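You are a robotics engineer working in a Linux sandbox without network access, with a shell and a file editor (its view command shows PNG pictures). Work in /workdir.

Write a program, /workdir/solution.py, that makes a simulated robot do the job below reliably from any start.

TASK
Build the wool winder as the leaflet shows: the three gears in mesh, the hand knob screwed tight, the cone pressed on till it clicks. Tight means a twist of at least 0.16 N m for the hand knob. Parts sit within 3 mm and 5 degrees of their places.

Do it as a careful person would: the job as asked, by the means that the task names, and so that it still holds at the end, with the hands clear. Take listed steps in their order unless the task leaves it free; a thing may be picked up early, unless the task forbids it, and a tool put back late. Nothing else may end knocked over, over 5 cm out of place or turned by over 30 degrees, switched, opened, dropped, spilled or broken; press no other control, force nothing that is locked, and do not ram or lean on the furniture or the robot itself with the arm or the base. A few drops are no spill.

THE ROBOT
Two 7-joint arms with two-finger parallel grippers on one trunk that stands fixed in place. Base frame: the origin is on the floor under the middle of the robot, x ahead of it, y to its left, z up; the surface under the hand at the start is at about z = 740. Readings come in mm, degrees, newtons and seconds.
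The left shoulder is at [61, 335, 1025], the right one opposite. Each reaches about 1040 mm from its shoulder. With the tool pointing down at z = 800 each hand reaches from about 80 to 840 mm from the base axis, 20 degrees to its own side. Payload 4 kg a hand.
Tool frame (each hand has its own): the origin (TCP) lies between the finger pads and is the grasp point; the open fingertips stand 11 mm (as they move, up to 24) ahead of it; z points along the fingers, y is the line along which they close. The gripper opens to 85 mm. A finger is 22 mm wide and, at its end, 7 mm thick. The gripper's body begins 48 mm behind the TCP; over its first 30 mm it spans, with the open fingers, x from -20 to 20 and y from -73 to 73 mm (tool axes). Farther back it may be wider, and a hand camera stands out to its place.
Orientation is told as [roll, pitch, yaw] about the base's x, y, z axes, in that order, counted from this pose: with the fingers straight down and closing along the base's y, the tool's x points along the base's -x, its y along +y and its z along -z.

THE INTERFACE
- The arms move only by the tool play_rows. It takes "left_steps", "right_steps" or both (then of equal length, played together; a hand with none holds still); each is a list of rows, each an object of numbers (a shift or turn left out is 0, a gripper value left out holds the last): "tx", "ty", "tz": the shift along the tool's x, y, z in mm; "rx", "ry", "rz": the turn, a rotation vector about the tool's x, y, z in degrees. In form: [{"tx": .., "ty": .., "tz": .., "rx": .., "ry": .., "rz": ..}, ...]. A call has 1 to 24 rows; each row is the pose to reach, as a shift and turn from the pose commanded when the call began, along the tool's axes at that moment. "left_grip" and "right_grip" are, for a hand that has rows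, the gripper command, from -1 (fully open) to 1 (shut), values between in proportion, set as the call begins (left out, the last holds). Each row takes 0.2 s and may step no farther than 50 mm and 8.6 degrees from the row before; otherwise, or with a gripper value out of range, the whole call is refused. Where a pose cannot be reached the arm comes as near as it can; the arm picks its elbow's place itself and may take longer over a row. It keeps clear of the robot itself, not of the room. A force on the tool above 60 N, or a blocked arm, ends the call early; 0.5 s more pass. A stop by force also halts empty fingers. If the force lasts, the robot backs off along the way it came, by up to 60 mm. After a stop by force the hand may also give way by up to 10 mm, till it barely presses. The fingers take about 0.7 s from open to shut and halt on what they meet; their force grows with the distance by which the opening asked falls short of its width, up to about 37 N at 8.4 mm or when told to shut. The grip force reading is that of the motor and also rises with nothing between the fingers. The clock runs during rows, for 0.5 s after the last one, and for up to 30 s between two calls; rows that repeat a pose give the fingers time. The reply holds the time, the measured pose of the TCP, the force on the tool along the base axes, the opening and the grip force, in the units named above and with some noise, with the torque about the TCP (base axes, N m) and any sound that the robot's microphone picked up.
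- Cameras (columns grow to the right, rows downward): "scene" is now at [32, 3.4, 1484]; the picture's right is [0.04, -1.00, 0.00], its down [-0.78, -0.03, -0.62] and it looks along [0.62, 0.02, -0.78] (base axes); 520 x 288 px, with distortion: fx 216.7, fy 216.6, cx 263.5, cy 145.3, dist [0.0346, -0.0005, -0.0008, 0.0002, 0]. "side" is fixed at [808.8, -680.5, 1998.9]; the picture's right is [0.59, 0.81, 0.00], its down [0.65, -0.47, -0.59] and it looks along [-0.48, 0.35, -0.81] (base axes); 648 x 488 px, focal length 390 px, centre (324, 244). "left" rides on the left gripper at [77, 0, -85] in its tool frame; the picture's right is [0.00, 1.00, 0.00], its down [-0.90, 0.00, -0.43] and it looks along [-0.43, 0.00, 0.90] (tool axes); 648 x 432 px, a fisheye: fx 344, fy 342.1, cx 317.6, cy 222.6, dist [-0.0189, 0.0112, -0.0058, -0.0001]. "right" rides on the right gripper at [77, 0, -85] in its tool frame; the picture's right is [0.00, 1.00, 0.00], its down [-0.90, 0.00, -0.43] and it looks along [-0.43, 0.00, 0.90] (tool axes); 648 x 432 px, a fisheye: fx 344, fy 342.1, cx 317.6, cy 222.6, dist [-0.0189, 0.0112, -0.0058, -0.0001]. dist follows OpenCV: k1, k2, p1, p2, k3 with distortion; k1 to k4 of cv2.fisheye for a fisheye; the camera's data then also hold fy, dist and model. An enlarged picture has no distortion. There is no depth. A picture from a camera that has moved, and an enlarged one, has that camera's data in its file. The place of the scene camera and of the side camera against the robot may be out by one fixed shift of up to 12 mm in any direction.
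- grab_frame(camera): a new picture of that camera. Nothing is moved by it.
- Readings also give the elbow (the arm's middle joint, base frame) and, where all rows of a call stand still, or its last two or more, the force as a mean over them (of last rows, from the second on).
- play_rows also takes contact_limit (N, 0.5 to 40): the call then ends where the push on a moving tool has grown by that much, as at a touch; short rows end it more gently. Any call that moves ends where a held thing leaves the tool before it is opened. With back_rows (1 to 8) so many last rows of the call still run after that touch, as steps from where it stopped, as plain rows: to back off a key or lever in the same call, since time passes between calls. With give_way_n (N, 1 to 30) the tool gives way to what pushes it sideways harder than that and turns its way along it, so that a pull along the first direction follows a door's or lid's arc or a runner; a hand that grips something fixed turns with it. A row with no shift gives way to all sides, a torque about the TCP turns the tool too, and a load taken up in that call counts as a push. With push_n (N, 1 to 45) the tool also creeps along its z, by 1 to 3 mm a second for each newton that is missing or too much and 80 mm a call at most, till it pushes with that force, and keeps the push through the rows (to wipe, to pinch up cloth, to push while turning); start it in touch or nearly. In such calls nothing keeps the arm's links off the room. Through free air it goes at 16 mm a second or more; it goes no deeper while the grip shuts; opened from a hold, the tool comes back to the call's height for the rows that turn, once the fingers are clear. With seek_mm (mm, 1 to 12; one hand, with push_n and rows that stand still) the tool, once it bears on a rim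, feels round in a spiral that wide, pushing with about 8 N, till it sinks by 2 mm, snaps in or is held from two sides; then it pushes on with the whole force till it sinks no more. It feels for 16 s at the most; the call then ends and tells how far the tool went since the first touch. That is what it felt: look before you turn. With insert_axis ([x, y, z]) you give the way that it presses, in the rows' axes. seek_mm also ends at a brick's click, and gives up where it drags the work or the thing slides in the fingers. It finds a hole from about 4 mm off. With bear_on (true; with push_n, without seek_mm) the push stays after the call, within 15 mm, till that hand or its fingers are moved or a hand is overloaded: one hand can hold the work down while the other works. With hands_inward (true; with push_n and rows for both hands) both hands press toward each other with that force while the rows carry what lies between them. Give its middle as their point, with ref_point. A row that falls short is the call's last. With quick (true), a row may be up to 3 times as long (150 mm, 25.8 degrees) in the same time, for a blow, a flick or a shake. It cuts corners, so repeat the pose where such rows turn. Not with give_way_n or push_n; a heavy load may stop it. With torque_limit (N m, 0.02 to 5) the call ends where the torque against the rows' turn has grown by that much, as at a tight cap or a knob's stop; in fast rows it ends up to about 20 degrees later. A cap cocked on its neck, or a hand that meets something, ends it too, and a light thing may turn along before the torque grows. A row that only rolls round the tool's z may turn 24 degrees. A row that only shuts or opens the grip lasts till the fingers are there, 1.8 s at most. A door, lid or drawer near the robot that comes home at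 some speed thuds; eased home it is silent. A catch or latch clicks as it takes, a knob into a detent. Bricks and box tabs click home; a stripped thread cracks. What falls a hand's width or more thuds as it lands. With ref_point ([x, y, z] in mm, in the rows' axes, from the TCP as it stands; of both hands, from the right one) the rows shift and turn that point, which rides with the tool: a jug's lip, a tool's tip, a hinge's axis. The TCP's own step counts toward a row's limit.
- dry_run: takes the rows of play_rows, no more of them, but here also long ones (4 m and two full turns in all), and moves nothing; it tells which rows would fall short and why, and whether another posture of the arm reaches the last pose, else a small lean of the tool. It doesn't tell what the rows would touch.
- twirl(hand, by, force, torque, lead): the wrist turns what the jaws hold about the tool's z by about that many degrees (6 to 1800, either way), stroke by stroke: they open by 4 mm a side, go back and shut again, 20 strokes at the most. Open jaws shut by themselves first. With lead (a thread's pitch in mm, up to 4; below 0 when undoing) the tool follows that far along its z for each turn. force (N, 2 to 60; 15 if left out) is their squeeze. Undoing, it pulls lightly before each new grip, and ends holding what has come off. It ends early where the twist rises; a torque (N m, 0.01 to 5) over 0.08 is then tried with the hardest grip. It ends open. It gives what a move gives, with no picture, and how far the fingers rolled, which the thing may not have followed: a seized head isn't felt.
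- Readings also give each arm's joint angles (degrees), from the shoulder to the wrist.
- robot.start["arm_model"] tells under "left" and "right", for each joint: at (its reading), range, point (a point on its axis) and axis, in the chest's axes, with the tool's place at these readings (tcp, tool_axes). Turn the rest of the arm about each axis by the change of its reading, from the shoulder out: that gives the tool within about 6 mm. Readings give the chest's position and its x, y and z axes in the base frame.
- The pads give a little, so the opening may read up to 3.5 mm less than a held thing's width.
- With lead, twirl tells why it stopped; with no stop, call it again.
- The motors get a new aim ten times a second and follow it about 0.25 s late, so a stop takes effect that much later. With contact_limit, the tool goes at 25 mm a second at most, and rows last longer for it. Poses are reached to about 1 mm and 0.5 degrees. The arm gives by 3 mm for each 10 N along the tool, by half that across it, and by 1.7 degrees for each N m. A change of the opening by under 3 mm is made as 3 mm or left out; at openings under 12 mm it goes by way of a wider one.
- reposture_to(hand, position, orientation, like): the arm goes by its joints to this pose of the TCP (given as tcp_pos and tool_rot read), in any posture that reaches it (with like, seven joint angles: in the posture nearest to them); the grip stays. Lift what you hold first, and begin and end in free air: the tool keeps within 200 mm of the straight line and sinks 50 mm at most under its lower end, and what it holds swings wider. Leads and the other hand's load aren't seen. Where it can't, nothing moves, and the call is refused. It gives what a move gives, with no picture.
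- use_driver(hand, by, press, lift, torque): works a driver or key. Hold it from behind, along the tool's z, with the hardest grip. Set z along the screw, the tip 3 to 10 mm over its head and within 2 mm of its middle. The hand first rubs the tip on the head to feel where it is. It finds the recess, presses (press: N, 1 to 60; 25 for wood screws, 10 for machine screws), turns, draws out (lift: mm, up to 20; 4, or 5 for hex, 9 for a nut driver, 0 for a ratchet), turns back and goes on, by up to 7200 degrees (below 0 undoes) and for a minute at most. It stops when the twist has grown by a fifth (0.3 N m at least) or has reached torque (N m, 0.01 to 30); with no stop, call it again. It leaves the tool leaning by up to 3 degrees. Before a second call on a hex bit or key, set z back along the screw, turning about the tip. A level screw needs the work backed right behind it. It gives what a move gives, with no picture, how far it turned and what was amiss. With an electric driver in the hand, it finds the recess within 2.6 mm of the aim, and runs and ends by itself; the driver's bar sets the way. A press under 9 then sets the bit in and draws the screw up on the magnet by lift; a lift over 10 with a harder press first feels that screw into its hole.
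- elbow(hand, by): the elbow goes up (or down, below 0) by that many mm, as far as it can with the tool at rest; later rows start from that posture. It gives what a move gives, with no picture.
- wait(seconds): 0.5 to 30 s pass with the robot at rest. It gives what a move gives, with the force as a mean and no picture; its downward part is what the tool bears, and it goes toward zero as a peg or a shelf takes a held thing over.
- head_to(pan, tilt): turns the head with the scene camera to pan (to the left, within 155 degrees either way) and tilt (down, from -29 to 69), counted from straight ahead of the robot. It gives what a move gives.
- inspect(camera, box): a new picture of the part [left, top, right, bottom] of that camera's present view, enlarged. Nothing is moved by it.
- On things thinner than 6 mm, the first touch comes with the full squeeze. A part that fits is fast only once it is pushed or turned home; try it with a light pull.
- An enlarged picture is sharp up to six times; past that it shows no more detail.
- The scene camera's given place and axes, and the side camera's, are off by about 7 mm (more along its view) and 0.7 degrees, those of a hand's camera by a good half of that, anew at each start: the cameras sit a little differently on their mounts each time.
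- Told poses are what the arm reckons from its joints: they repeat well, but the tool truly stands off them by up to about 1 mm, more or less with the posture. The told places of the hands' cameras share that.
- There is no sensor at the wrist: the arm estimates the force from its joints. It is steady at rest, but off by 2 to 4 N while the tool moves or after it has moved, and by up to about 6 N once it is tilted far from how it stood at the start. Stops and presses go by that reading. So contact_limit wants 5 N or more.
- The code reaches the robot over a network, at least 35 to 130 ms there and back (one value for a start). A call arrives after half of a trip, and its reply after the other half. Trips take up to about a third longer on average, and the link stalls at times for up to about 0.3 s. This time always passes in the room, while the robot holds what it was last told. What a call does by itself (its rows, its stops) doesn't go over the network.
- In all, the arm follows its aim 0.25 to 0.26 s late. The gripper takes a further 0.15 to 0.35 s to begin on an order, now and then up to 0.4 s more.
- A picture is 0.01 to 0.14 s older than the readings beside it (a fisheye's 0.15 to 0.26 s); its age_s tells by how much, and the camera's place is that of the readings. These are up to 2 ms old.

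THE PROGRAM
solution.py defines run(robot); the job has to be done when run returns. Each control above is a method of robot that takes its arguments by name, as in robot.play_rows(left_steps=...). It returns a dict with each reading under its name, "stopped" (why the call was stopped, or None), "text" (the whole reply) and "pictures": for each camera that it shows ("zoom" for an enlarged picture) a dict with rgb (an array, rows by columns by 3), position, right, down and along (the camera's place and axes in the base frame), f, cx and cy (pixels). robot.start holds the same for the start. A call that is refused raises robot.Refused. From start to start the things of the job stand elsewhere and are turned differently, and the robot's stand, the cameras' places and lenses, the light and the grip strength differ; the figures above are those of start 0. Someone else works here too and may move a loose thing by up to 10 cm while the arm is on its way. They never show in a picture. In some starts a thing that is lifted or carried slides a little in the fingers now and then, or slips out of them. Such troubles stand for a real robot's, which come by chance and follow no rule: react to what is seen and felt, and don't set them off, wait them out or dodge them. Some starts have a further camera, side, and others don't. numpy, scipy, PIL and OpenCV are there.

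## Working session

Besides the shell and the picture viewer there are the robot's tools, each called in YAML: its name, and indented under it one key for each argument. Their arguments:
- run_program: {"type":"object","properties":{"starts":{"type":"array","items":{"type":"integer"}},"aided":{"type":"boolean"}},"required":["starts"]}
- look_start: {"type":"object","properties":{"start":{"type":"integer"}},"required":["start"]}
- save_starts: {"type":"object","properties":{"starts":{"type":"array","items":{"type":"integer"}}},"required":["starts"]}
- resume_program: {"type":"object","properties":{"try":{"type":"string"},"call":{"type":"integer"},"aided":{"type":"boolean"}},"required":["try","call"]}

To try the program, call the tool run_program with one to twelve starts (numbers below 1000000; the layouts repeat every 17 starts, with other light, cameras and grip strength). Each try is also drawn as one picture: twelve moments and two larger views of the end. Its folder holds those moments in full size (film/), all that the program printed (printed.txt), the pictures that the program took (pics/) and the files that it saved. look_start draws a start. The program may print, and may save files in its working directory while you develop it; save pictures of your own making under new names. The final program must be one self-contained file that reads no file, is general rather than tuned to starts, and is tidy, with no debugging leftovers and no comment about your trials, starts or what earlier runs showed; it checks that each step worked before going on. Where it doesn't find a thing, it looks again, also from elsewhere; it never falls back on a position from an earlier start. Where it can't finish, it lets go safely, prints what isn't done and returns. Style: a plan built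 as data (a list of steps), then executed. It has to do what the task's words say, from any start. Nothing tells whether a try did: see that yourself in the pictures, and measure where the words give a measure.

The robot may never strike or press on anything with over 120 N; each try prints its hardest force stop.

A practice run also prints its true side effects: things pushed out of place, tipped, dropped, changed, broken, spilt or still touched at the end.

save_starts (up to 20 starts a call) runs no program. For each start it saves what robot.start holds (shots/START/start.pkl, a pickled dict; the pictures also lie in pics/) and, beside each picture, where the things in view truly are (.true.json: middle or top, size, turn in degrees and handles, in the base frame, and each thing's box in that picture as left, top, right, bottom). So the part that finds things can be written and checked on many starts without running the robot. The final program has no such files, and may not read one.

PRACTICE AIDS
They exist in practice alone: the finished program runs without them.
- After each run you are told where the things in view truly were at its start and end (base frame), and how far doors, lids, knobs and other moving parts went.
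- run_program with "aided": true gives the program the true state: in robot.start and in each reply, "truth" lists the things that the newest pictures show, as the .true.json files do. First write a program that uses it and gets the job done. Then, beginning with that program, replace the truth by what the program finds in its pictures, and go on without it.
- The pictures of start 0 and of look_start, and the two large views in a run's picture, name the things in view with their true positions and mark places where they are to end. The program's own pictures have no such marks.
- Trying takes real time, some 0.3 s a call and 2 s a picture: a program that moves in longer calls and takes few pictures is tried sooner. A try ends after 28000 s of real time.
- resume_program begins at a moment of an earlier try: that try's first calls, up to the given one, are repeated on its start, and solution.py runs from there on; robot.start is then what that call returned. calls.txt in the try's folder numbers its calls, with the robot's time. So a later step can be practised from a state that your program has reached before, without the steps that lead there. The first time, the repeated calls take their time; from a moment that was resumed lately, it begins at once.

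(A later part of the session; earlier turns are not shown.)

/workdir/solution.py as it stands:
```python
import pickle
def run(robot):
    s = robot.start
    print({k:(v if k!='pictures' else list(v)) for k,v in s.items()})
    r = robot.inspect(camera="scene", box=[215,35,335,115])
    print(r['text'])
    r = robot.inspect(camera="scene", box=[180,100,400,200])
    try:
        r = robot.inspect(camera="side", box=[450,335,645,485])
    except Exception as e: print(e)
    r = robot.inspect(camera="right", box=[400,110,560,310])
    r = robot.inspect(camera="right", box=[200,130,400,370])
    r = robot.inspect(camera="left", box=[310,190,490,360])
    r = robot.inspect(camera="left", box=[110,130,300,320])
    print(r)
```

View /workdir/runs/001_start0/pics/001_zoom.png

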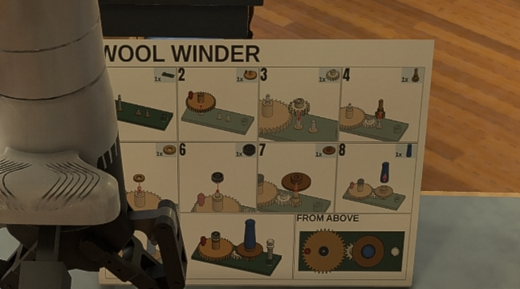

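View /workdir/runs/001_start0/pics/004_zoom.png

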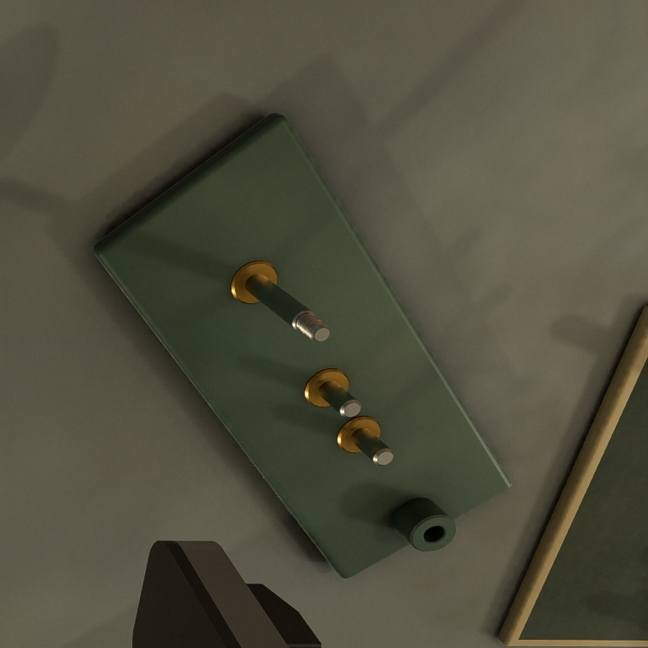

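View /workdir/runs/001_start0/pics/005_zoom.png

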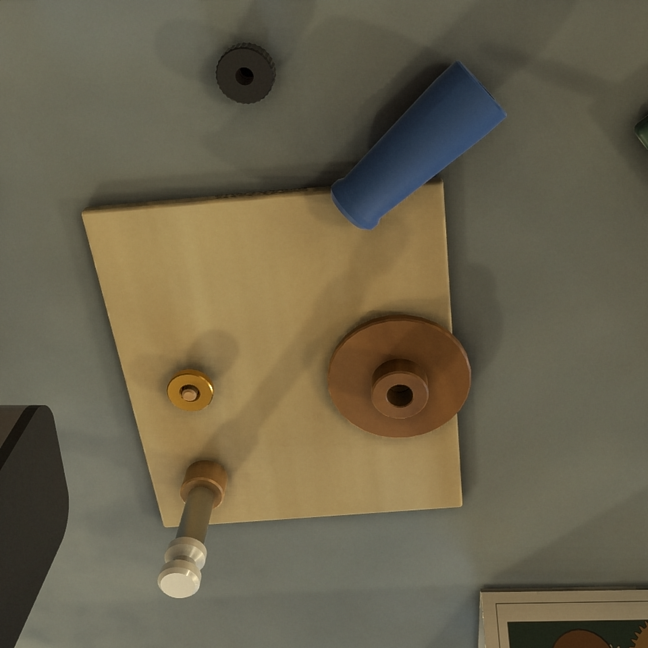

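View /workdir/runs/001_start0/pics/006_zoom.png

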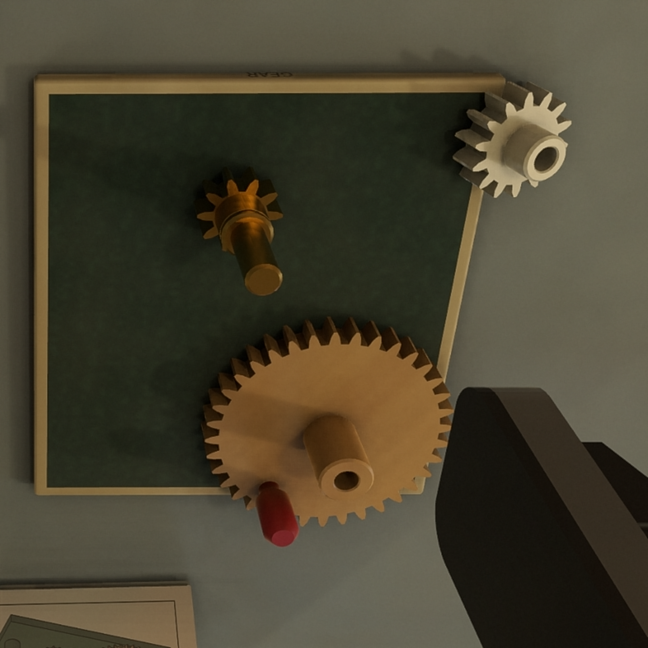

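```bash
cd /workdir; cat > survey.py <<'EOF'
import json,glob,pickle
import numpy as np
from PIL import Image
for s in range(17):
    st=pickle.load(open(f'shots/{s}/start.pkl','rb'))
    things={}
    for f in glob.glob(f'shots/{s}/pics/*.true.json'):
        d=json.load(open(f))
        if isinstance(d,dict): 
            d=d.get('things',d)
        for t in d: things[t['name']]=t
    print('==',s,st['left_tcp_pos'],st['left_tool_rot'],st['right_tcp_pos'],st['right_tool_rot'],st['chest position'],st['head pan, tilt'],list(st['pictures']))
    for n,t in things.items(): print('   %-20s'%n,t['centre'],t['size'],t['yaw'],t['tilt'],t['foot_top_z'])
EOF
cat shots/0/pics/000_left.true.json | head -c 1500; echo; python3 survey.py
```

```text
{"time_s": 0.0, "things": [{"name": "winder base", "centre": [567.0, -51.0, 779.0], "size": [260.0, 100.0, 78.0], "yaw": 41.0, "tilt": 0, "foot_top_z": [740.0, 818.0], "box": [117, 133, 292, 312]}, {"name": "large crank gear", "centre": [701.0, 245.0, 769.0], "size": [113.0, 113.0, 42.0], "yaw": 144.0, "tilt": 0, "foot_top_z": [748.0, 790.0], "box": [371, 280, 449, 349]}, {"name": "idler gear", "centre": [555.0, 306.0, 759.0], "size": [47.0, 46.0, 25.0], "yaw": 108.0, "tilt": 19, "foot_top_z": [738.0, 780.0], "box": [450, 208, 481, 243]}, {"name": "spindle gear", "centre": [586.0, 195.0, 778.0], "size": [35.0, 34.0, 61.0], "yaw": 18.0, "tilt": 0, "foot_top_z": [748.0, 809.0], "box": [372, 235, 400, 275]}, {"name": "thrust ring", "centre": [655.0, -406.0, 757.0], "size": [26.0, 26.0, 5.0], "yaw": -84.0, "tilt": 0, "foot_top_z": [755.0, 760.0], "box": [32, 269, 44, 284]}, {"name": "platter", "centre": [650.0, -288.0, 758.0], "size": [82.0, 82.0, 20.0], "yaw": 22.0, "tilt": 0, "foot_top_z": [748.0, 768.0], "box": [64, 254, 104, 299]}, {"name":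 "yarn guide", "centre": [725.0, -404.0, 790.0], "size": [22.0, 21.0, 83.0], "yaw": -84.0, "tilt": 0, "foot_top_z": [749.0, 832.0], "box": [24, 302, 57, 341]}, {"name": "hand knob", "centre": [475.0, -365.0, 748.0], "size": [28.0, 28.0, 16.0], "yaw": 139.0, "tilt": 0, "foot_top_z": [740.0, 756.0], "box": [16, 171, 32, 191]}, {"name": "winding cone", "centre": [510.0, -284.0, 760.0], "size": [36.0, 36.0, 90.0], "yaw": 85.0, "tilt": 87, "foot
== 0 [446.9, 108.3, 1065.5] [0.0, 0.0, -0.1] [450.3, -304.4, 1069.2] [0.0, 0.0, 0.0] [-0.2, 0.1, 1024.9] [2.3, 51.6] ['scene', 'right', 'left', 'side']
   winder base          [567.0, -51.0, 779.0] [260.0, 100.0, 78.0] 41.0 0 [740.0, 818.0]
   large crank gear     [701.0, 245.0, 769.0] [113.0, 113.0, 42.0] 144.0 0 [748.0, 790.0]
   idler gear           [555.0, 306.0, 759.0] [47.0, 46.0, 25.0] 108.0 19 [738.0, 780.0]
   spindle gear         [586.0, 195.0, 778.0] [35.0, 34.0, 61.0] 18.0 0 [748.0, 809.0]
   thrust ring          [655.0, -406.0, 757.0] [26.0, 26.0, 5.0] -84.0 0 [755.0, 760.0]
   platter              [650.0, -288.0, 758.0] [82.0, 82.0, 20.0] 22.0 0 [748.0, 768.0]
   yarn guide           [725.0, -404.0, 790.0] [22.0, 21.0, 83.0] -84.0 0 [749.0, 832.0]
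   hand knob            [475.0, -365.0, 748.0] [28.0, 28.0, 16.0] 139.0 0 [740.0, 756.0]
   winding cone         [510.0, -284.0, 760.0] [36.0, 36.0, 90.0] 85.0 87 [739.0, 782.0]
   winder parts board   [649.0, -351.0, 752.0] [190.0, 220.0, 25.0] -84.0 0 [740.0, 765.0]
   gear board           [640.0, 205.0, 744.0] [190.0, 220.0, 8.0] -90.0 0 [740.0, 748.0]
== 1 [527.6, 128.5, 994.8] [0.1, 0.1, 0.1] [470.6, -273.9, 1013.4] [0.0, -0.2, 0.0] [0.1, -0.2, 1024.8] [6.3, 54.1] ['scene', 'right', 'left', 'side']
   winder base          [562.0, -38.0, 779.0] [260.0, 100.0, 78.0] 146.0 0 [740.0, 818.0]
   large crank gear     [689.0, 298.0, 769.0] [113.0, 113.0, 42.0] -106.0 0 [748.0, 790.0]
   idler gear           [481.0, 358.0, 759.0] [47.0, 46.0, 25.0] 82.0 17 [738.0, 779.0]
   spindle gear         [544.0, 116.0, 770.0] [35.0, 34.0, 61.0] 80.0 0 [740.0, 801.0]
   thrust ring          [592.0, -341.0, 757.0] [26.0, 26.0, 5.0] -89.0 0 [755.0, 760.0]
   platter              [645.0, -245.0, 758.0] [82.0, 82.0, 20.0] -89.0 0 [748.0, 768.0]
   yarn guide           [664.0, -316.0, 789.0] [22.0, 21.0, 83.0] -55.0 0 [748.0, 831.0]
   hand knob            [429.0, -291.0, 748.0] [28.0, 28.0, 16.0] 137.0 0 [740.0, 756.0]
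   winding cone         [536.0, -272.0, 764.0] [36.0, 36.0, 90.0] -150.0 93 [744.0, 785.0]
   gear board           [595.0, 262.0, 744.0] [190.0, 220.0, 8.0] -87.0 0 [740.0, 748.0]
   winder parts board   [591.0, -286.0, 752.0] [190.0, 220.0, 25.0] -89.0 0 [740.0, 765.0]
   wool winder leaflet  [857.0, -5.0, 873.0] [420.0, 193.0, 265.0] -93.0 0 [740.0, 1005.0]
== 2 [506.6, 196.1, 1031.3] [0.0, 0.0, 0.0] [466.3, -279.6, 1094.8] [0.2, 0.0, -0.2] [0.1, 0.1, 1024.7] [2.7, 53.0] ['scene', 'right', 'left', 'side']
   winder base          [580.0, 30.0, 779.0] [260.0, 100.0, 78.0] 29.0 0 [740.0, 818.0]
   large crank gear     [664.0, 338.0, 769.0] [113.0, 113.0, 42.0] -78.0 0 [748.0, 790.0]
   idler gear           [563.0, 331.0, 760.0] [47.0, 46.0, 25.0] -10.0 0 [748.0, 773.0]
   spindle gear         [605.0, 214.0, 778.0] [35.0, 34.0, 61.0] 152.0 0 [748.0, 809.0]
   thrust ring          [640.0, -280.0, 757.0] [26.0, 26.0, 5.0] -90.0 0 [755.0, 760.0]
   platter              [696.0, -163.0, 758.0] [82.0, 82.0, 20.0] -132.0 0 [748.0, 768.0]
   yarn guide           [697.0, -377.0, 750.0] [22.0, 21.0, 83.0] -51.0 86 [733.0, 767.0]
   hand knob            [485.0, -253.0, 748.0] [28.0, 28.0, 16.0] 148.0 0 [740.0, 756.0]
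   winding cone         [554.0, -195.0, 764.0] [36.0, 36.0, 90.0] 42.0 93 [737.0, 792.0]
   gear board           [629.0, 310.0, 744.0] [190.0, 220.0, 8.0] -78.0 0 [740.0, 748.0]
   winder parts board   [640.0, -225.0, 752.0] [190.0, 220.0, 25.0] -90.0 0 [740.0, 765.0]
   wool winder leaflet  [888.0, 69.0, 873.0] [420.0, 193.0, 265.0] -87.0 0 [740.0, 1005.0]
== 3 [538.8, 68.7, 1057.2] [-0.1, 0.1, 0.0] [477.0, -407.5, 1025.6] [-0.1, 0.0, 0.0] [-0.0, 0.1, 1024.6] [-11.7, 54.5] ['scene', 'right', 'left', 'side']
   winder base          [592.0, -68.0, 779.0] [260.0, 100.0, 78.0] 155.0 0 [740.0, 818.0]
   large crank gear     [721.0, 293.0, 769.0] [113.0, 113.0, 42.0] 164.0 0 [748.0, 790.0]
   idler gear           [533.0, 259.0, 760.0] [47.0, 46.0, 25.0] -98.0 0 [748.0, 773.0]
   spindle gear         [584.0, 136.0, 778.0] [35.0, 34.0, 61.0] -137.0 0 [748.0, 809.0]
   thrust ring          [640.0, -380.0, 757.0] [26.0, 26.0, 5.0] -90.0 0 [755.0, 760.0]
   platter              [672.0, -268.0, 758.0] [82.0, 82.0, 20.0] 94.0 0 [748.0, 768.0]
   yarn guide           [600.0, -461.0, 749.0] [22.0, 21.0, 83.0] -19.0 86 [731.0, 767.0]
   hand knob            [465.0, -372.0, 748.0] [28.0, 28.0, 16.0] 68.0 0 [740.0, 756.0]
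   winding cone         [555.0, -283.0, 764.0] [36.0, 36.0, 90.0] 82.0 93 [740.0, 788.0]
   winder parts board   [640.0, -325.0, 752.0] [190.0, 220.0, 25.0] -90.0 0 [740.0, 765.0]
   gear board           [643.0, 227.0, 744.0] [190.0, 220.0, 8.0] -84.0 0 [740.0, 748.0]
== 4 [455.3, 64.5, 1105.0] [0.0, 0.0, 0.0] [551.0, -406.0, 1025.9] [0.0, -0.1, 0.1] [0.1, -0.0, 1024.8] [0.0, 52.1] ['scene', 'right', 'left', 'side']
   winder base          [580.0, -84.0, 779.0] [260.0, 100.0, 78.0] 2.0 0 [740.0, 818.0]
   large crank gear     [732.0, 287.0, 769.0] [113.0, 113.0, 42.0] -80.0 0 [748.0, 790.0]
   idler gear           [546.0, 299.0, 760.0] [47.0, 46.0, 25.0] 52.0 0 [748.0, 773.0]
   spindle gear         [594.0, 41.0, 753.0] [35.0, 34.0, 61.0] -171.0 102 [730.0, 775.0]
   thrust ring          [640.0, -380.0, 757.0] [26.0, 26.0, 5.0] -90.0 0 [755.0, 760.0]
   platter              [695.0, -285.0, 758.0] [82.0, 82.0, 20.0] -90.0 0 [748.0, 768.0]
   yarn guide           [651.0, -418.0, 789.0] [22.0, 21.0, 83.0] 1.0 0 [748.0, 831.0]
   hand knob            [501.0, -339.0, 748.0] [28.0, 28.0, 16.0] 34.0 0 [740.0, 756.0]
   winding cone         [552.0, -268.0, 764.0] [36.0, 36.0, 90.0] 157.0 93 [744.0, 785.0]
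   winder parts board   [640.0, -325.0, 752.0] [190.0, 220.0, 25.0] -90.0 0 [740.0, 765.0]
   gear board           [640.0, 203.0, 744.0] [190.0, 220.0, 8.0] -92.0 0 [740.0, 748.0]
== 5 [517.4, 165.8, 1043.3] [0.0, 0.0, -0.1] [492.3, -229.5, 998.9] [0.0, 0.0, 0.0] [0.2, -0.1, 1024.9] [2.2, 51.6] ['scene', 'right', 'left', 'side']
   winder base          [617.0, 25.0, 779.0] [260.0, 100.0, 78.0] 153.0 0 [740.0, 818.0]
   large crank gear     [697.0, 285.0, 769.0] [113.0, 113.0, 42.0] 149.0 0 [748.0, 790.0]
   idler gear           [540.0, 291.0, 760.0] [47.0, 46.0, 25.0] 76.0 0 [748.0, 773.0]
   spindle gear         [669.0, 166.0, 770.0] [35.0, 34.0, 61.0] -11.0 0 [740.0, 801.0]
   thrust ring          [664.0, -282.0, 757.0] [26.0, 26.0, 5.0] -89.0 0 [755.0, 760.0]
   platter              [705.0, -200.0, 758.0] [82.0, 82.0, 20.0] 62.0 0 [748.0, 768.0]
   yarn guide           [707.0, -305.0, 789.0] [22.0, 21.0, 83.0] -69.0 0 [748.0, 831.0]
   hand knob            [476.0, -259.0, 748.0] [28.0, 28.0, 16.0] 128.0 0 [740.0, 756.0]
   winding cone         [562.0, -169.0, 764.0] [36.0, 36.0, 90.0] -173.0 93 [744.0, 785.0]
   winder parts board   [662.0, -227.0, 752.0] [190.0, 220.0, 25.0] -89.0 0 [740.0, 765.0]
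   gear board           [641.0, 312.0, 744.0] [190.0, 220.0, 8.0] -90.0 0 [740.0, 748.0]
== 6 [516.4, 169.9, 1017.5] [-0.1, -0.2, 0.0] [412.8, -203.1, 1083.9] [0.1, -0.1, 0.0] [0.1, -0.1, 1024.8] [1.1, 51.8] ['scene', 'right', 'left', 'side']
   winder base          [559.0, 62.0, 779.0] [260.0, 100.0, 78.0] -166.0 0 [740.0, 818.0]
   large crank gear     [740.0, 359.0, 769.0] [113.0, 113.0, 42.0] 113.0 0 [748.0, 790.0]
   idler gear           [614.0, 348.0, 760.0] [47.0, 46.0, 25.0] -36.0 0 [748.0, 773.0]
   spindle gear         [609.0, 277.0, 778.0] [35.0, 34.0, 61.0] 101.0 0 [748.0, 809.0]
   thrust ring          [640.0, -280.0, 757.0] [26.0, 26.0, 5.0] -90.0 0 [755.0, 760.0]
   platter              [695.0, -185.0, 758.0] [82.0, 82.0, 20.0] -90.0 0 [748.0, 768.0]
   yarn guide           [651.0, -329.0, 781.0] [22.0, 21.0, 83.0] -141.0 0 [740.0, 823.0]
   hand knob            [492.0, -260.0, 748.0] [28.0, 28.0, 16.0] 4.0 0 [740.0, 756.0]
   winding cone         [491.0, -150.0, 760.0] [36.0, 36.0, 90.0] 102.0 98 [732.0, 787.0]
   gear board           [638.0, 302.0, 744.0] [190.0, 220.0, 8.0] -84.0 0 [740.0, 748.0]
   winder parts board   [640.0, -225.0, 752.0] [190.0, 220.0, 25.0] -90.0 0 [740.0, 765.0]
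   wool winder leaflet  [888.0, 0.0, 873.0] [420.0, 193.0, 265.0] -92.0 0 [740.0, 1005.0]
== 7 [517.1, 166.5, 1035.0] [-0.1, 0.0, 0.0] [468.9, -274.7, 1086.4] [0.0, 0.0, -0.1] [0.1, -0.0, 1024.8] [6.3, 54.2] ['scene', 'right', 'left', 'side']
   winder base          [536.0, -8.0, 779.0] [260.0, 100.0, 78.0] 177.0 0 [740.0, 818.0]
   large crank gear     [666.0, 360.0, 769.0] [113.0, 113.0, 42.0] 18.0 0 [748.0, 790.0]
   idler gear           [515.0, 407.0, 759.0] [47.0, 46.0, 25.0] 56.0 19 [737.0, 782.0]
   spindle gear         [538.0, 235.0, 778.0] [35.0, 34.0, 61.0] 3.0 0 [748.0, 809.0]
   thrust ring          [590.0, -280.0, 757.0] [26.0, 26.0, 5.0] -90.0 0 [755.0, 760.0]
   platter              [607.0, -157.0, 758.0] [82.0, 82.0, 20.0] -19.0 0 [748.0, 768.0]
   yarn guide           [705.0, -314.0, 755.0] [22.0, 21.0, 83.0] 23.0 96 [737.0, 773.0]
   hand knob            [426.0, -259.0, 748.0] [28.0, 28.0, 16.0] -124.0 0 [740.0, 756.0]
   winding cone         [425.0, -148.0, 756.0] [36.0, 36.0, 90.0] -67.0 93 [736.0, 777.0]
   gear board           [603.0, 320.0, 744.0] [190.0, 220.0, 8.0] -80.0 0 [740.0, 748.0]
   winder parts board   [590.0, -225.0, 752.0] [190.0, 220.0, 25.0] -90.0 0 [740.0, 765.0]
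   wool winder leaflet  [869.0, 125.0, 873.0] [420.0, 193.0, 265.0] -90.0 0 [740.0, 1005.0]
== 8 [433.4, 153.7, 1083.2] [0.0, 0.0, -0.1] [495.1, -225.4, 1000.0] [0.1, 0.0, -0.1] [-0.1, -0.0, 1024.9] [9.1, 54.3] ['scene', 'right', 'left', 'side']
   winder base          [529.0, 71.0, 779.0] [260.0, 100.0, 78.0] -166.0 0 [740.0, 818.0]
   large crank gear     [629.0, 314.0, 769.0] [113.0, 113.0, 42.0] -173.0 0 [748.0, 790.0]
   idler gear           [498.0, 385.0, 760.0] [47.0, 46.0, 25.0] -106.0 0 [748.0, 773.0]
   spindle gear         [537.0, 261.0, 778.0] [35.0, 34.0, 61.0] -78.0 0 [748.0, 809.0]
   thrust ring          [588.0, -292.0, 757.0] [26.0, 26.0, 5.0] -97.0 0 [755.0, 760.0]
   platter              [654.0, -204.0, 758.0] [82.0, 82.0, 20.0] -97.0 0 [748.0, 768.0]
   yarn guide           [657.0, -305.0, 790.0] [22.0, 21.0, 83.0] -97.0 0 [749.0, 832.0]
   hand knob            [430.0, -234.0, 748.0] [28.0, 28.0, 16.0] -108.0 0 [740.0, 756.0]
   winding cone         [526.0, -200.0, 764.0] [36.0, 36.0, 90.0] 141.0 93 [744.0, 785.0]
   winder parts board   [595.0, -237.0, 752.0] [190.0, 220.0, 25.0] -97.0 0 [740.0, 765.0]
   gear board           [596.0, 319.0, 744.0] [190.0, 220.0, 8.0] -78.0 0 [740.0, 748.0]
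   wool winder leaflet  [855.0, -61.0, 873.0] [420.0, 193.0, 265.0] -94.0 0 [740.0, 1005.0]
== 9 [442.0, 126.9, 1046.6] [0.0, 0.0, 0.0] [410.6, -206.9, 1079.6] [0.0, -0.1, 0.0] [-0.1, -0.2, 1025.0] [11.2, 54.5] ['scene', 'right', 'left', 'side']
   winder base          [580.0, 9.0, 779.0] [260.0, 100.0, 78.0] -1.0 0 [740.0, 818.0]
   large crank gear     [640.0, 421.0, 769.0] [113.0, 113.0, 42.0] -85.0 0 [748.0, 790.0]
   idler gear           [495.0, 453.0, 760.0] [47.0, 46.0, 25.0] -20.0 0 [748.0, 773.0]
   spindle gear         [526.0, 273.0, 778.0] [35.0, 34.0, 61.0] -13.0 0 [748.0, 809.0]
   thrust ring          [600.0, -234.0, 757.0] [26.0, 26.0, 5.0] -96.0 0 [755.0, 760.0]
   platter              [621.0, -142.0, 758.0] [82.0, 82.0, 20.0] 106.0 0 [748.0, 768.0]
   yarn guide           [538.0, -262.0, 789.0] [22.0, 21.0, 83.0] -69.0 0 [748.0, 831.0]
   hand knob            [434.0, -226.0, 748.0] [28.0, 28.0, 16.0] 9.0 0 [740.0, 756.0]
   winding cone         [420.0, -122.0, 756.0] [36.0, 36.0, 90.0] 114.0 93 [736.0, 777.0]
   winder parts board   [606.0, -179.0, 752.0] [190.0, 220.0, 25.0] -96.0 0 [740.0, 765.0]
   gear board           [590.0, 354.0, 744.0] [190.0, 220.0, 8.0] -94.0 0 [740.0, 748.0]
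== 10 [546.6, 350.9, 999.6] [0.0, 0.0, 0.0] [425.5, -174.3, 1068.4] [0.1, -0.1, 0.0] [0.1, 0.0, 1024.6] [-2.2, 48.9] ['scene', 'right', 'left', 'side']
   winder base          [672.0, -59.0, 779.0] [260.0, 100.0, 78.0] 107.0 0 [740.0, 818.0]
   large crank gear     [588.0, -273.0, 769.0] [113.0, 113.0, 42.0] 92.0 0 [748.0, 790.0]
   idler gear           [730.0, -350.0, 760.0] [47.0, 46.0, 25.0] 90.0 0 [748.0, 773.0]
   spindle gear         [730.0, -260.0, 778.0] [35.0, 34.0, 61.0] 90.0 0 [748.0, 809.0]
   thrust ring          [666.0, 291.0, 757.0] [26.0, 26.0, 5.0] 87.0 0 [755.0, 760.0]
   platter              [594.0, 168.0, 758.0] [82.0, 82.0, 20.0] 131.0 0 [748.0, 768.0]
   yarn guide           [758.0, 323.0, 789.0] [22.0, 21.0, 83.0] -84.0 0 [748.0, 831.0]
   hand knob            [814.0, 270.0, 748.0] [28.0, 28.0, 16.0] 76.0 0 [740.0, 756.0]
   winding cone         [738.0, 211.0, 764.0] [36.0, 36.0, 90.0] -62.0 93 [744.0, 785.0]
   wool winder leaflet  [396.0, -88.0, 873.0] [420.0, 193.0, 265.0] 93.0 0 [740.0, 1005.0]
   winder parts board   [663.0, 236.0, 752.0] [190.0, 220.0, 25.0] 87.0 0 [740.0, 765.0]
   gear board           [660.0, -305.0, 744.0] [190.0, 220.0, 8.0] 90.0 0 [740.0, 748.0]
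== 11 [433.8, 154.1, 1078.4] [0.0, 0.0, 0.0] [487.8, -239.8, 1068.1] [0.0, -0.1, -0.1] [-0.0, -0.0, 1024.9] [9.6, 54.7] ['scene', 'right', 'left', 'side']
   winder base          [571.0, 87.0, 779.0] [260.0, 100.0, 78.0] -47.0 0 [740.0, 818.0]
   large crank gear     [623.0, 425.0, 769.0] [113.0, 113.0, 42.0] 97.0 0 [748.0, 790.0]
   idler gear           [510.0, 421.0, 760.0] [47.0, 46.0, 25.0] 131.0 0 [748.0, 773.0]
   spindle gear         [502.0, 267.0, 778.0] [35.0, 34.0, 61.0] -119.0 0 [748.0, 809.0]
   thrust ring          [587.0, -238.0, 757.0] [26.0, 26.0, 5.0] -94.0 0 [755.0, 760.0]
   platter              [594.0, -143.0, 758.0] [82.0, 82.0, 20.0] 110.0 0 [748.0, 768.0]
   yarn guide           [687.0, -260.0, 789.0] [22.0, 21.0, 83.0] -116.0 0 [748.0, 831.0]
   hand knob            [493.0, -255.0, 756.0] [28.0, 28.0, 16.0] -133.0 0 [748.0, 764.0]
   winding cone         [454.0, -155.0, 760.0] [36.0, 36.0, 90.0] -118.0 98 [735.0, 786.0]
   winder parts board   [591.0, -183.0, 752.0] [190.0, 220.0, 25.0] -94.0 0 [740.0, 765.0]
   gear board           [580.0, 350.0, 744.0] [190.0, 220.0, 8.0] -93.0 0 [740.0, 748.0]
== 12 [454.7, 68.7, 1046.5] [0.0, 0.0, 0.0] [490.3, -390.9, 1017.9] [0.0, -0.1, 0.0] [-0.0, 0.3, 1024.7] [-4.0, 53.8] ['scene', 'right', 'left', 'side']
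   winder base          [542.0, -18.0, 779.0] [260.0, 100.0, 78.0] 59.0 0 [740.0, 818.0]
   large crank gear     [608.0, 324.0, 769.0] [113.0, 113.0, 42.0] -32.0 0 [748.0, 790.0]
   idler gear           [488.0, 308.0, 760.0] [47.0, 46.0, 25.0] -96.0 0 [748.0, 773.0]
   spindle gear         [613.0, 111.0, 759.0] [35.0, 34.0, 61.0] -168.0 86 [740.0, 778.0]
   thrust ring          [593.0, -332.0, 757.0] [26.0, 26.0, 5.0] -94.0 0 [755.0, 760.0]
   platter              [655.0, -241.0, 758.0] [82.0, 82.0, 20.0] -94.0 0 [748.0, 768.0]
   yarn guide           [637.0, -349.0, 789.0] [22.0, 21.0, 83.0] -130.0 0 [748.0, 831.0]
   hand knob            [461.0, -350.0, 748.0] [28.0, 28.0, 16.0] -41.0 0 [740.0, 756.0]
   winding cone         [433.0, -295.0, 756.0] [36.0, 36.0, 90.0] 45.0 93 [730.0, 782.0]
   winder parts board   [597.0, -277.0, 752.0] [190.0, 220.0, 25.0] -94.0 0 [740.0, 765.0]
   gear board           [582.0, 250.0, 744.0] [190.0, 220.0, 8.0] -86.0 0 [740.0, 748.0]
   wool winder leaflet  [825.0, 81.0, 873.0] [420.0, 193.0, 265.0] -90.0 0 [740.0, 1005.0]
== 13 [373.3, 45.2, 1051.9] [0.0, 0.0, 0.0] [422.8, -342.1, 1097.3] [0.0, -0.1, -0.1] [0.0, 0.2, 1024.7] [-11.3, 51.0] ['scene', 'right', 'left', 'side']
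   winder base          [569.0, -167.0, 779.0] [260.0, 100.0, 78.0] -18.0 0 [740.0, 818.0]
   large crank gear     [677.0, 222.0, 769.0] [113.0, 113.0, 42.0] -169.0 0 [748.0, 790.0]
   idler gear           [557.0, 242.0, 760.0] [47.0, 46.0, 25.0] -63.0 0 [748.0, 773.0]
   spindle gear         [619.0, 84.0, 778.0] [35.0, 34.0, 61.0] 39.0 0 [748.0, 809.0]
   thrust ring          [638.0, -435.0, 757.0] [26.0, 26.0, 5.0] -95.0 0 [755.0, 760.0]
   platter              [700.0, -345.0, 758.0] [82.0, 82.0, 20.0] -95.0 0 [748.0, 768.0]
   yarn guide           [707.0, -446.0, 790.0] [22.0, 21.0, 83.0] -95.0 0 [749.0, 832.0]
   hand knob            [545.0, -382.0, 756.0] [28.0, 28.0, 16.0] -166.0 0 [748.0, 764.0]
   winding cone         [586.0, -330.0, 793.0] [36.0, 36.0, 90.0] -95.0 0 [748.0, 838.0]
   gear board           [621.0, 165.0, 744.0] [190.0, 220.0, 8.0] -90.0 0 [740.0, 748.0]
   winder parts board   [642.0, -380.0, 752.0] [190.0, 220.0, 25.0] -95.0 0 [740.0, 765.0]
== 14 [536.4, 89.3, 998.0] [0.0, -0.1, -0.1] [422.0, -344.1, 1092.1] [-0.1, -0.2, -0.1] [-0.2, -0.0, 1024.9] [-6.4, 54.7] ['scene', 'right', 'left', 'side']
   winder base          [535.0, -64.0, 779.0] [260.0, 100.0, 78.0] -162.0 0 [740.0, 818.0]
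   large crank gear     [654.0, 305.0, 769.0] [113.0, 113.0, 42.0] 13.0 0 [748.0, 790.0]
   idler gear           [481.0, 269.0, 760.0] [47.0, 46.0, 25.0] -110.0 0 [748.0, 773.0]
   spindle gear         [511.0, 180.0, 778.0] [35.0, 34.0, 61.0] -89.0 0 [748.0, 809.0]
   thrust ring          [590.0, -380.0, 757.0] [26.0, 26.0, 5.0] -90.0 0 [755.0, 760.0]
   platter              [659.0, -225.0, 757.0] [82.0, 82.0, 20.0] 47.0 11 [737.0, 778.0]
   yarn guide           [486.0, -462.0, 750.0] [22.0, 21.0, 83.0] -15.0 86 [735.0, 765.0]
   hand knob            [418.0, -338.0, 748.0] [28.0, 28.0, 16.0] 4.0 0 [740.0, 756.0]
   winding cone         [507.0, -255.0, 764.0] [36.0, 36.0, 90.0] 89.0 93 [741.0, 787.0]
   gear board           [580.0, 226.0, 744.0] [190.0, 220.0, 8.0] -89.0 0 [740.0, 748.0]
   winder parts board   [590.0, -325.0, 752.0] [190.0, 220.0, 25.0] -90.0 0 [740.0, 765.0]
   wool winder leaflet  [852.0, -129.0, 873.0] [420.0, 193.0, 265.0] -95.0 0 [740.0, 1005.0]
== 15 [435.0, 149.5, 1059.2] [0.0, 0.0, 0.0] [485.3, -244.8, 1071.8] [-0.1, 0.0, -0.1] [-0.0, 0.0, 1024.7] [6.9, 52.7] ['scene', 'right', 'left', 'side']
   winder base          [523.0, 97.0, 779.0] [260.0, 100.0, 78.0] 80.0 0 [740.0, 818.0]
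   large crank gear     [652.0, 445.0, 769.0] [113.0, 113.0, 42.0] -40.0 0 [748.0, 790.0]
   idler gear           [485.0, 451.0, 760.0] [47.0, 46.0, 25.0] 107.0 0 [748.0, 773.0]
   spindle gear         [513.0, 284.0, 778.0] [35.0, 34.0, 61.0] -164.0 0 [748.0, 809.0]
   thrust ring          [565.0, -242.0, 757.0] [26.0, 26.0, 5.0] -83.0 0 [755.0, 760.0]
   platter              [608.0, -141.0, 758.0] [82.0, 82.0, 20.0] -83.0 0 [748.0, 768.0]
   yarn guide           [614.0, -244.0, 789.0] [22.0, 21.0, 83.0] 148.0 0 [748.0, 831.0]
   hand knob            [514.0, -273.0, 756.0] [28.0, 28.0, 16.0] -40.0 0 [748.0, 764.0]
   winding cone         [498.0, -157.0, 764.0] [36.0, 36.0, 90.0] -40.0 93 [744.0, 785.0]
   winder parts board   [558.0, -187.0, 752.0] [190.0, 220.0, 25.0] -83.0 0 [740.0, 765.0]
   gear board           [584.0, 359.0, 744.0] [190.0, 220.0, 8.0] -90.0 0 [740.0, 748.0]
== 16 [514.0, 177.3, 1032.0] [0.0, 0.0, 0.0] [457.1, -293.5, 1076.1] [0.0, 0.0, 0.0] [-0.0, -0.1, 1024.7] [-3.6, 49.5] ['scene', 'right', 'left', 'side']
   winder base          [734.0, 43.0, 779.0] [260.0, 100.0, 78.0] -82.0 0 [740.0, 818.0]
   large crank gear     [738.0, 301.0, 769.0] [113.0, 113.0, 42.0] 126.0 0 [748.0, 790.0]
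   idler gear           [605.0, 340.0, 760.0] [47.0, 46.0, 25.0] 79.0 0 [748.0, 773.0]
   spindle gear         [608.0, 241.0, 778.0] [35.0, 34.0, 61.0] -19.0 0 [748.0, 809.0]
   thrust ring          [704.0, -290.0, 757.0] [26.0, 26.0, 5.0] -86.0 0 [755.0, 760.0]
   platter              [729.0, -196.0, 758.0] [82.0, 82.0, 20.0] 105.0 0 [748.0, 768.0]
   yarn guide           [747.0, -323.0, 789.0] [22.0, 21.0, 83.0] -6.0 0 [748.0, 831.0]
   hand knob            [527.0, -236.0, 748.0] [28.0, 28.0, 16.0] 123.0 0 [740.0, 756.0]
   winding cone         [638.0, -194.0, 793.0] [36.0, 36.0, 90.0] -86.0 0 [748.0, 838.0]
   gear board           [698.0, 308.0, 744.0] [190.0, 220.0, 8.0] -99.0 0 [740.0, 748.0]
   winder parts board   [701.0, -235.0, 752.0] [190.0, 220.0, 25.0] -86.0 0 [740.0, 765.0]
```

```bash
cd /workdir; cat > mont.py <<'EOF'
import sys
from PIL import Image, ImageDraw
def mont(files,out,cols=3,scale=1.0,labels=None):
    ims=[Image.open(f).convert('RGB') if isinstance(f,str) else Image.fromarray(f) for f in files]
    ims=[i.resize((int(i.width*scale),int(i.height*scale)),Image.LANCZOS) for i in ims]
    w=max(i.width for i in ims);h=max(i.height for i in ims)
    rows=(len(ims)+cols-1)//cols
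    M=Image.new('RGB',(w*cols,h*rows))
    for k,i in enumerate(ims):
        M.paste(i,((k%cols)*w,(k//cols)*h))
        l=labels[k] if labels else (files[k][-28:] if isinstance(files[k],str) else str(k))
        ImageDraw.Draw(M).text(((k%cols)*w+3,(k//cols)*h+3),l,fill=(255,255,0))
    M.save(out)
if __name__=='__main__':
    mont(sys.argv[4:],sys.argv[1],int(sys.argv[2]),float(sys.argv[3]))
EOF
mkdir -p v; python3 mont.py v/scenes.png 3 1 $(for s in 0 1 2 3 4 5 6 7 8 9 10 11 12 13 14 15 16; do echo shots/$s/pics/000_scene.png; done)
```

```text
(no output)
```

View /workdir/v/scenes.png

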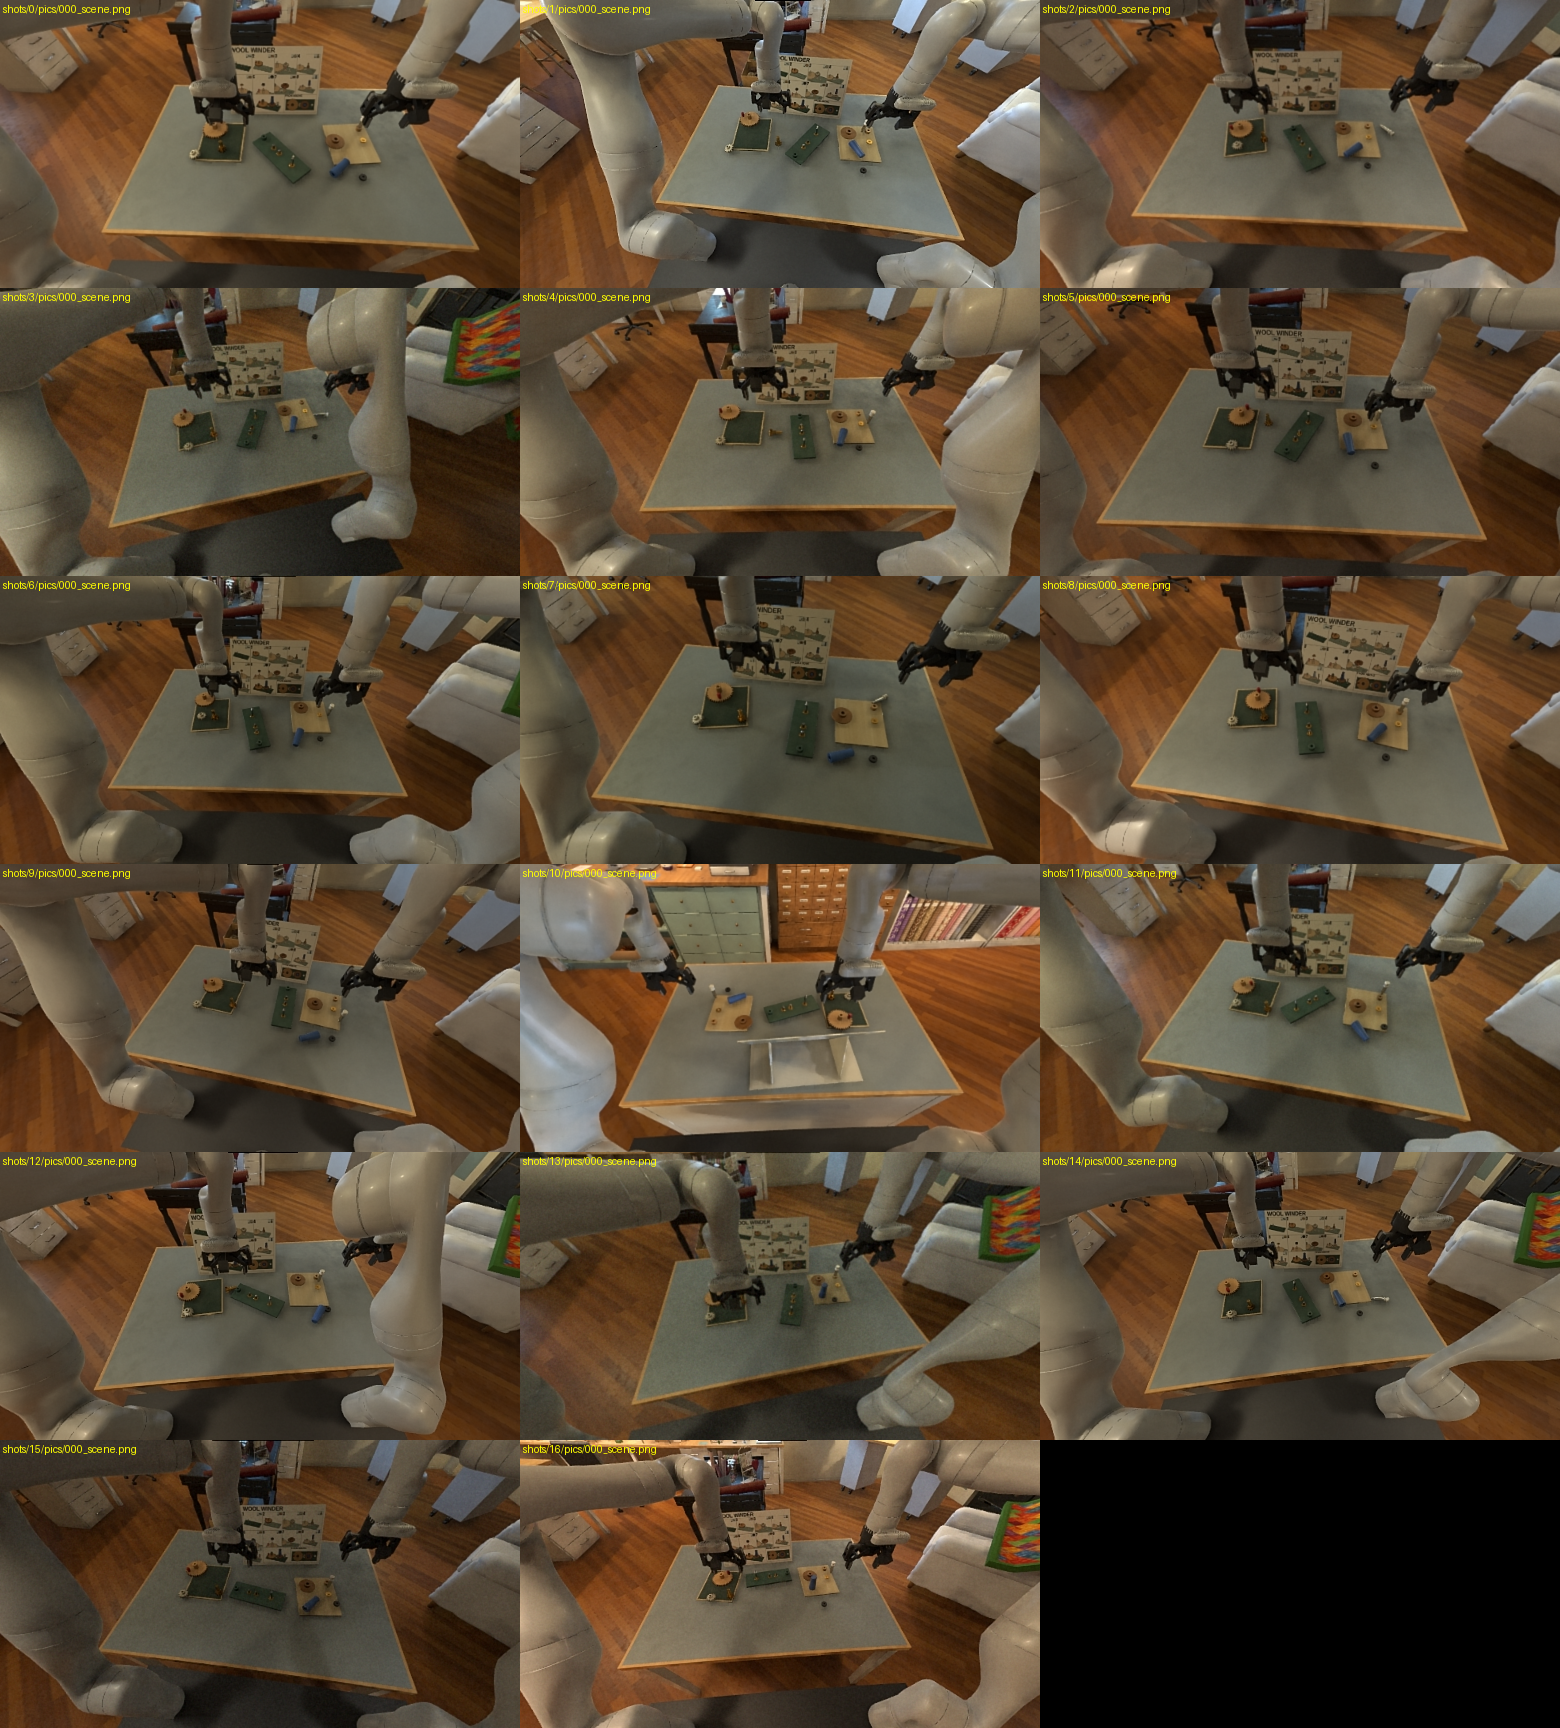

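```bash
cd /workdir; cat > lib0.py <<'EOF'
import math, pickle
import numpy as np
from scipy.spatial.transform import Rotation as Rot
R0 = np.diag([-1.0, 1.0, -1.0])
def rpy2R(a): return Rot.from_euler('xyz', a, degrees=True).as_matrix() @ R0
def R2rpy(R): return Rot.from_matrix(R @ R0).as_euler('xyz', degrees=True)
class Bot:
    def __init__(s, robot):
        s.r = robot; s.last = robot.start
        s.cmd = {h:(np.array(s.last[h+'_tcp_pos']), rpy2R(s.last[h+'_tool_rot'])) for h in ('left','right')}
    def pose(s,h): return np.array(s.last[h+'_tcp_pos']), rpy2R(s.last[h+'_tool_rot'])
    def move(s,h,p,R,grip=None,step=45,**kw):
        while True:
            p0,Rc = s.pose(h)
            d = Rc.T@(np.array(p,float)-p0); rv = Rot.from_matrix(Rc.T@R).as_rotvec(degrees=True)
            n = max(1,math.ceil(np.linalg.norm(d)/step), math.ceil(np.linalg.norm(rv)/8))
            rows=[dict(zip(('tx','ty','tz','rx','ry','rz'), map(float,np.r_[d,rv]*(k+1)/n))) for k in range(min(n,24))]
            a={h+'_steps':rows}
            if grip is not None: a[h+'_grip']=grip
            s.last = s.r.play_rows(**a,**kw)
            if n<=24 or s.last['stopped']: return s.last
EOF
cat lib0.py > solution.py; cat >> solution.py <<'EOF'
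def run(robot):
    b=Bot(robot)
    r=b.move('left',[500,350,1100],rpy2R([0,0,0]))
    print(r['text']); print(r.keys(), list(r['pictures']))
    r=b.move('right',[500,-400,1100],rpy2R([0,0,0]))
    r=robot.grab_frame(camera='scene'); print(r['text'], r.keys())
    for box in ([208,38,262,80],[258,38,312,80],[208,72,262,114],[258,72,312,114]):
        robot.inspect(camera='scene',box=box)
    r=robot.dry_run(left_steps=[{'tx':-500,'tz':300}]); print(r)
    r=b.move('left',[640,60,980],rpy2R([0,-50,0]))
    print(r['text'])
    r=robot.grab_frame(camera='left')
    for box in ([130,100,330,270],[300,100,500,270],[130,230,330,400],[300,230,500,400]):
        robot.inspect(camera='left',box=box)
EOF
```

```text
(no output)
```

run_program:
  starts: [5]

```text
start 5: the program ran to its end; ended at 7 s after 14 calls; force stops 0; side effects: none; picture: runs/003_start5/film.png
truly, at the start (base frame, mm): winder base middle [617.0, 25.0, 779.0], turned 153.0 degrees; large crank gear middle [697.0, 285.0, 769.0], turned 149.0 degrees; idler gear middle [540.0, 291.0, 760.0], turned 76.0 degrees; spindle gear middle [669.0, 166.0, 770.0], turned -11.0 degrees; thrust ring middle [664.0, -282.0, 757.0], turned -89.0 degrees; platter middle [705.0, -200.0, 758.0], turned 62.0 degrees; yarn guide middle [707.0, -305.0, 789.0], turned -69.0 degrees; hand knob middle [476.0, -259.0, 748.0], turned 128.0 degrees; winding cone middle [562.0, -169.0, 764.0], turned -173.0 degrees; winder parts board middle [662.0, -227.0, 752.0], turned -89.0 degrees; gear board middle [641.0, 312.0, 744.0], turned -90.0 degrees
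truly, at the end (base frame, mm): winder base middle [617.0, 25.0, 779.0], turned 153.0 degrees; large crank gear middle [697.0, 285.0, 769.0], turned 149.0 degrees; idler gear middle [540.0, 291.0, 760.0], turned 76.0 degrees; spindle gear middle [669.0, 166.0, 770.0], turned -11.0 degrees; thrust ring middle [664.0, -282.0, 757.0], turned -89.0 degrees; platter middle [705.0, -200.0, 758.0], turned 62.0 degrees; yarn guide middle [707.0, -305.0, 789.0], turned -69.0 degrees; hand knob middle [476.0, -259.0, 748.0], turned 128.0 degrees; winding cone middle [562.0, -169.0, 764.0], turned -173.0 degrees; wool winder leaflet middle [917.0, 38.0, 873.0], turned -91.0 degrees; gear board middle [641.0, 312.0, 744.0], turned -90.0 degrees; winder parts board middle [662.0, -227.0, 752.0], turned -89.0 degrees
t: 1.7
left_tcp_pos: [500.0, 350.7, 1100.0]
left_tool_rot: [-0.1, -0.1, -0.1]
left_contact_force: [1.5, -2.3, 0.4]
left_moment: [0.35, 0.37, 0.02]
left_finger_gap: 85.1
left_finger_force: 0.1
left_joint angles: [-30.1, 22.4, -42.5, 74.5, 14.9, 88.5, 169.6]
left_elbow: [192.1, 415.3, 1415.1]
right_tcp_pos: [492.3, -229.2, 998.8]
right_tool_rot: [0.0, 0.0, 0.0]
right_contact_force: [-1.3, 0.2, -0.6]
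right_moment: [-0.05, -0.11, -0.03]
right_finger_gap: 85.1
right_finger_force: 0.0
right_joint angles: [-21.6, 30.5, -54.8, 88.3, 25.5, 74.5, 143.6]
right_elbow: [252.2, -413.9, 1390.0]
left joints allow a turn about the tool's z of: [40.0, -360.0]
chest position: [0.2, -0.1, 1024.9]
chest axes: [[1.0, 0.0001, 0.0], [-0.0001, 1.0, 0.0], [0.0, 0.0, 1.0]]
head pan, tilt: [2.2, 51.6]
dict_keys(['stopped', 'text', 't', 'left_tcp_pos', 'left_tool_rot', 'left_contact_force', 'left_moment', 'left_finger_gap', 'left_finger_force', 'left_joint angles', 'left_elbow', 'right_tcp_pos', 'right_tool_rot', 'right_contact_force', 'right_moment', 'right_finger_gap', 'right_finger_force', 'right_joint angles', 'right_elbow', "left joints allow a turn about the tool's z of", 'chest position', 'chest axes', 'head pan, tilt', 'pictures']) []
taken dict_keys(['stopped', 'text', 'taken', 'pictures'])
{'stopped': None, 'text': 'left hand would fall short: row 1 (row 1: joint 7 at its end (1 is at the shoulder); short by 287.0 mm and 0.0 degrees; no clear posture reaches the last pose from here)', 'left hand would fall short': 'row 1 (row 1: joint 7 at its end (1 is at the shoulder); short by 287.0 mm and 0.0 degrees; no clear posture reaches the last pose from here)', 'pictures': {}}
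t: 6.4
left_tcp_pos: [640.9, 60.2, 979.7]
left_tool_rot: [0.0, -49.9, 0.2]
left_contact_force: [-0.7, 0.9, 0.2]
left_moment: [-0.09, 0.15, -0.09]
left_finger_gap: 85.1
left_finger_force: 0.0
left_joint angles: [54.3, 30.3, 23.5, 103.8, 69.6, 18.0, 79.5]
left_elbow: [189.9, 159.0, 1387.0]
right_tcp_pos: [500.0, -400.5, 1100.2]
right_tool_rot: [0.0, 0.0, -0.1]
right_contact_force: [0.4, -1.3, 1.6]
right_moment: [0.21, 0.14, -0.04]
right_finger_gap: 85.1
right_finger_force: 0.0
right_joint angles: [-42.9, 27.3, -57.1, 73.1, 22.6, 91.2, 169.4]
right_elbow: [192.0, -463.9, 1400.9]
left joints allow a turn about the tool's z of: [100.0, -360.0]
chest position: [0.2, -0.1, 1024.9]
chest axes: [[1.0, 0.0, 0.0], [0.0, 1.0, 0.0], [0.0, 0.0, 1.0]]
head pan, tilt: [2.2, 51.6]
```

```bash
cd /workdir; ls runs runs/003_start5/pics; P=runs/003_start5/pics; python3 mont.py v/a.png 2 1 $(ls $P/*zoom.png | tail -4)
```

```text
runs:
001_start0
003_start5

runs/003_start5/pics:
000_left.json
000_left.png
000_right.json
000_right.png
000_scene.json
000_scene.png
000_side.json
000_side.png
003_scene.json
003_scene.png
004_zoom.json
004_zoom.png
005_zoom.json
005_zoom.png
006_zoom.json
006_zoom.png
007_zoom.json
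007_zoom.png
010_left.json
010_left.png
011_zoom.json
011_zoom.png
012_zoom.json
012_zoom.png
013_zoom.json
013_zoom.png
014_zoom.json
014_zoom.png
```

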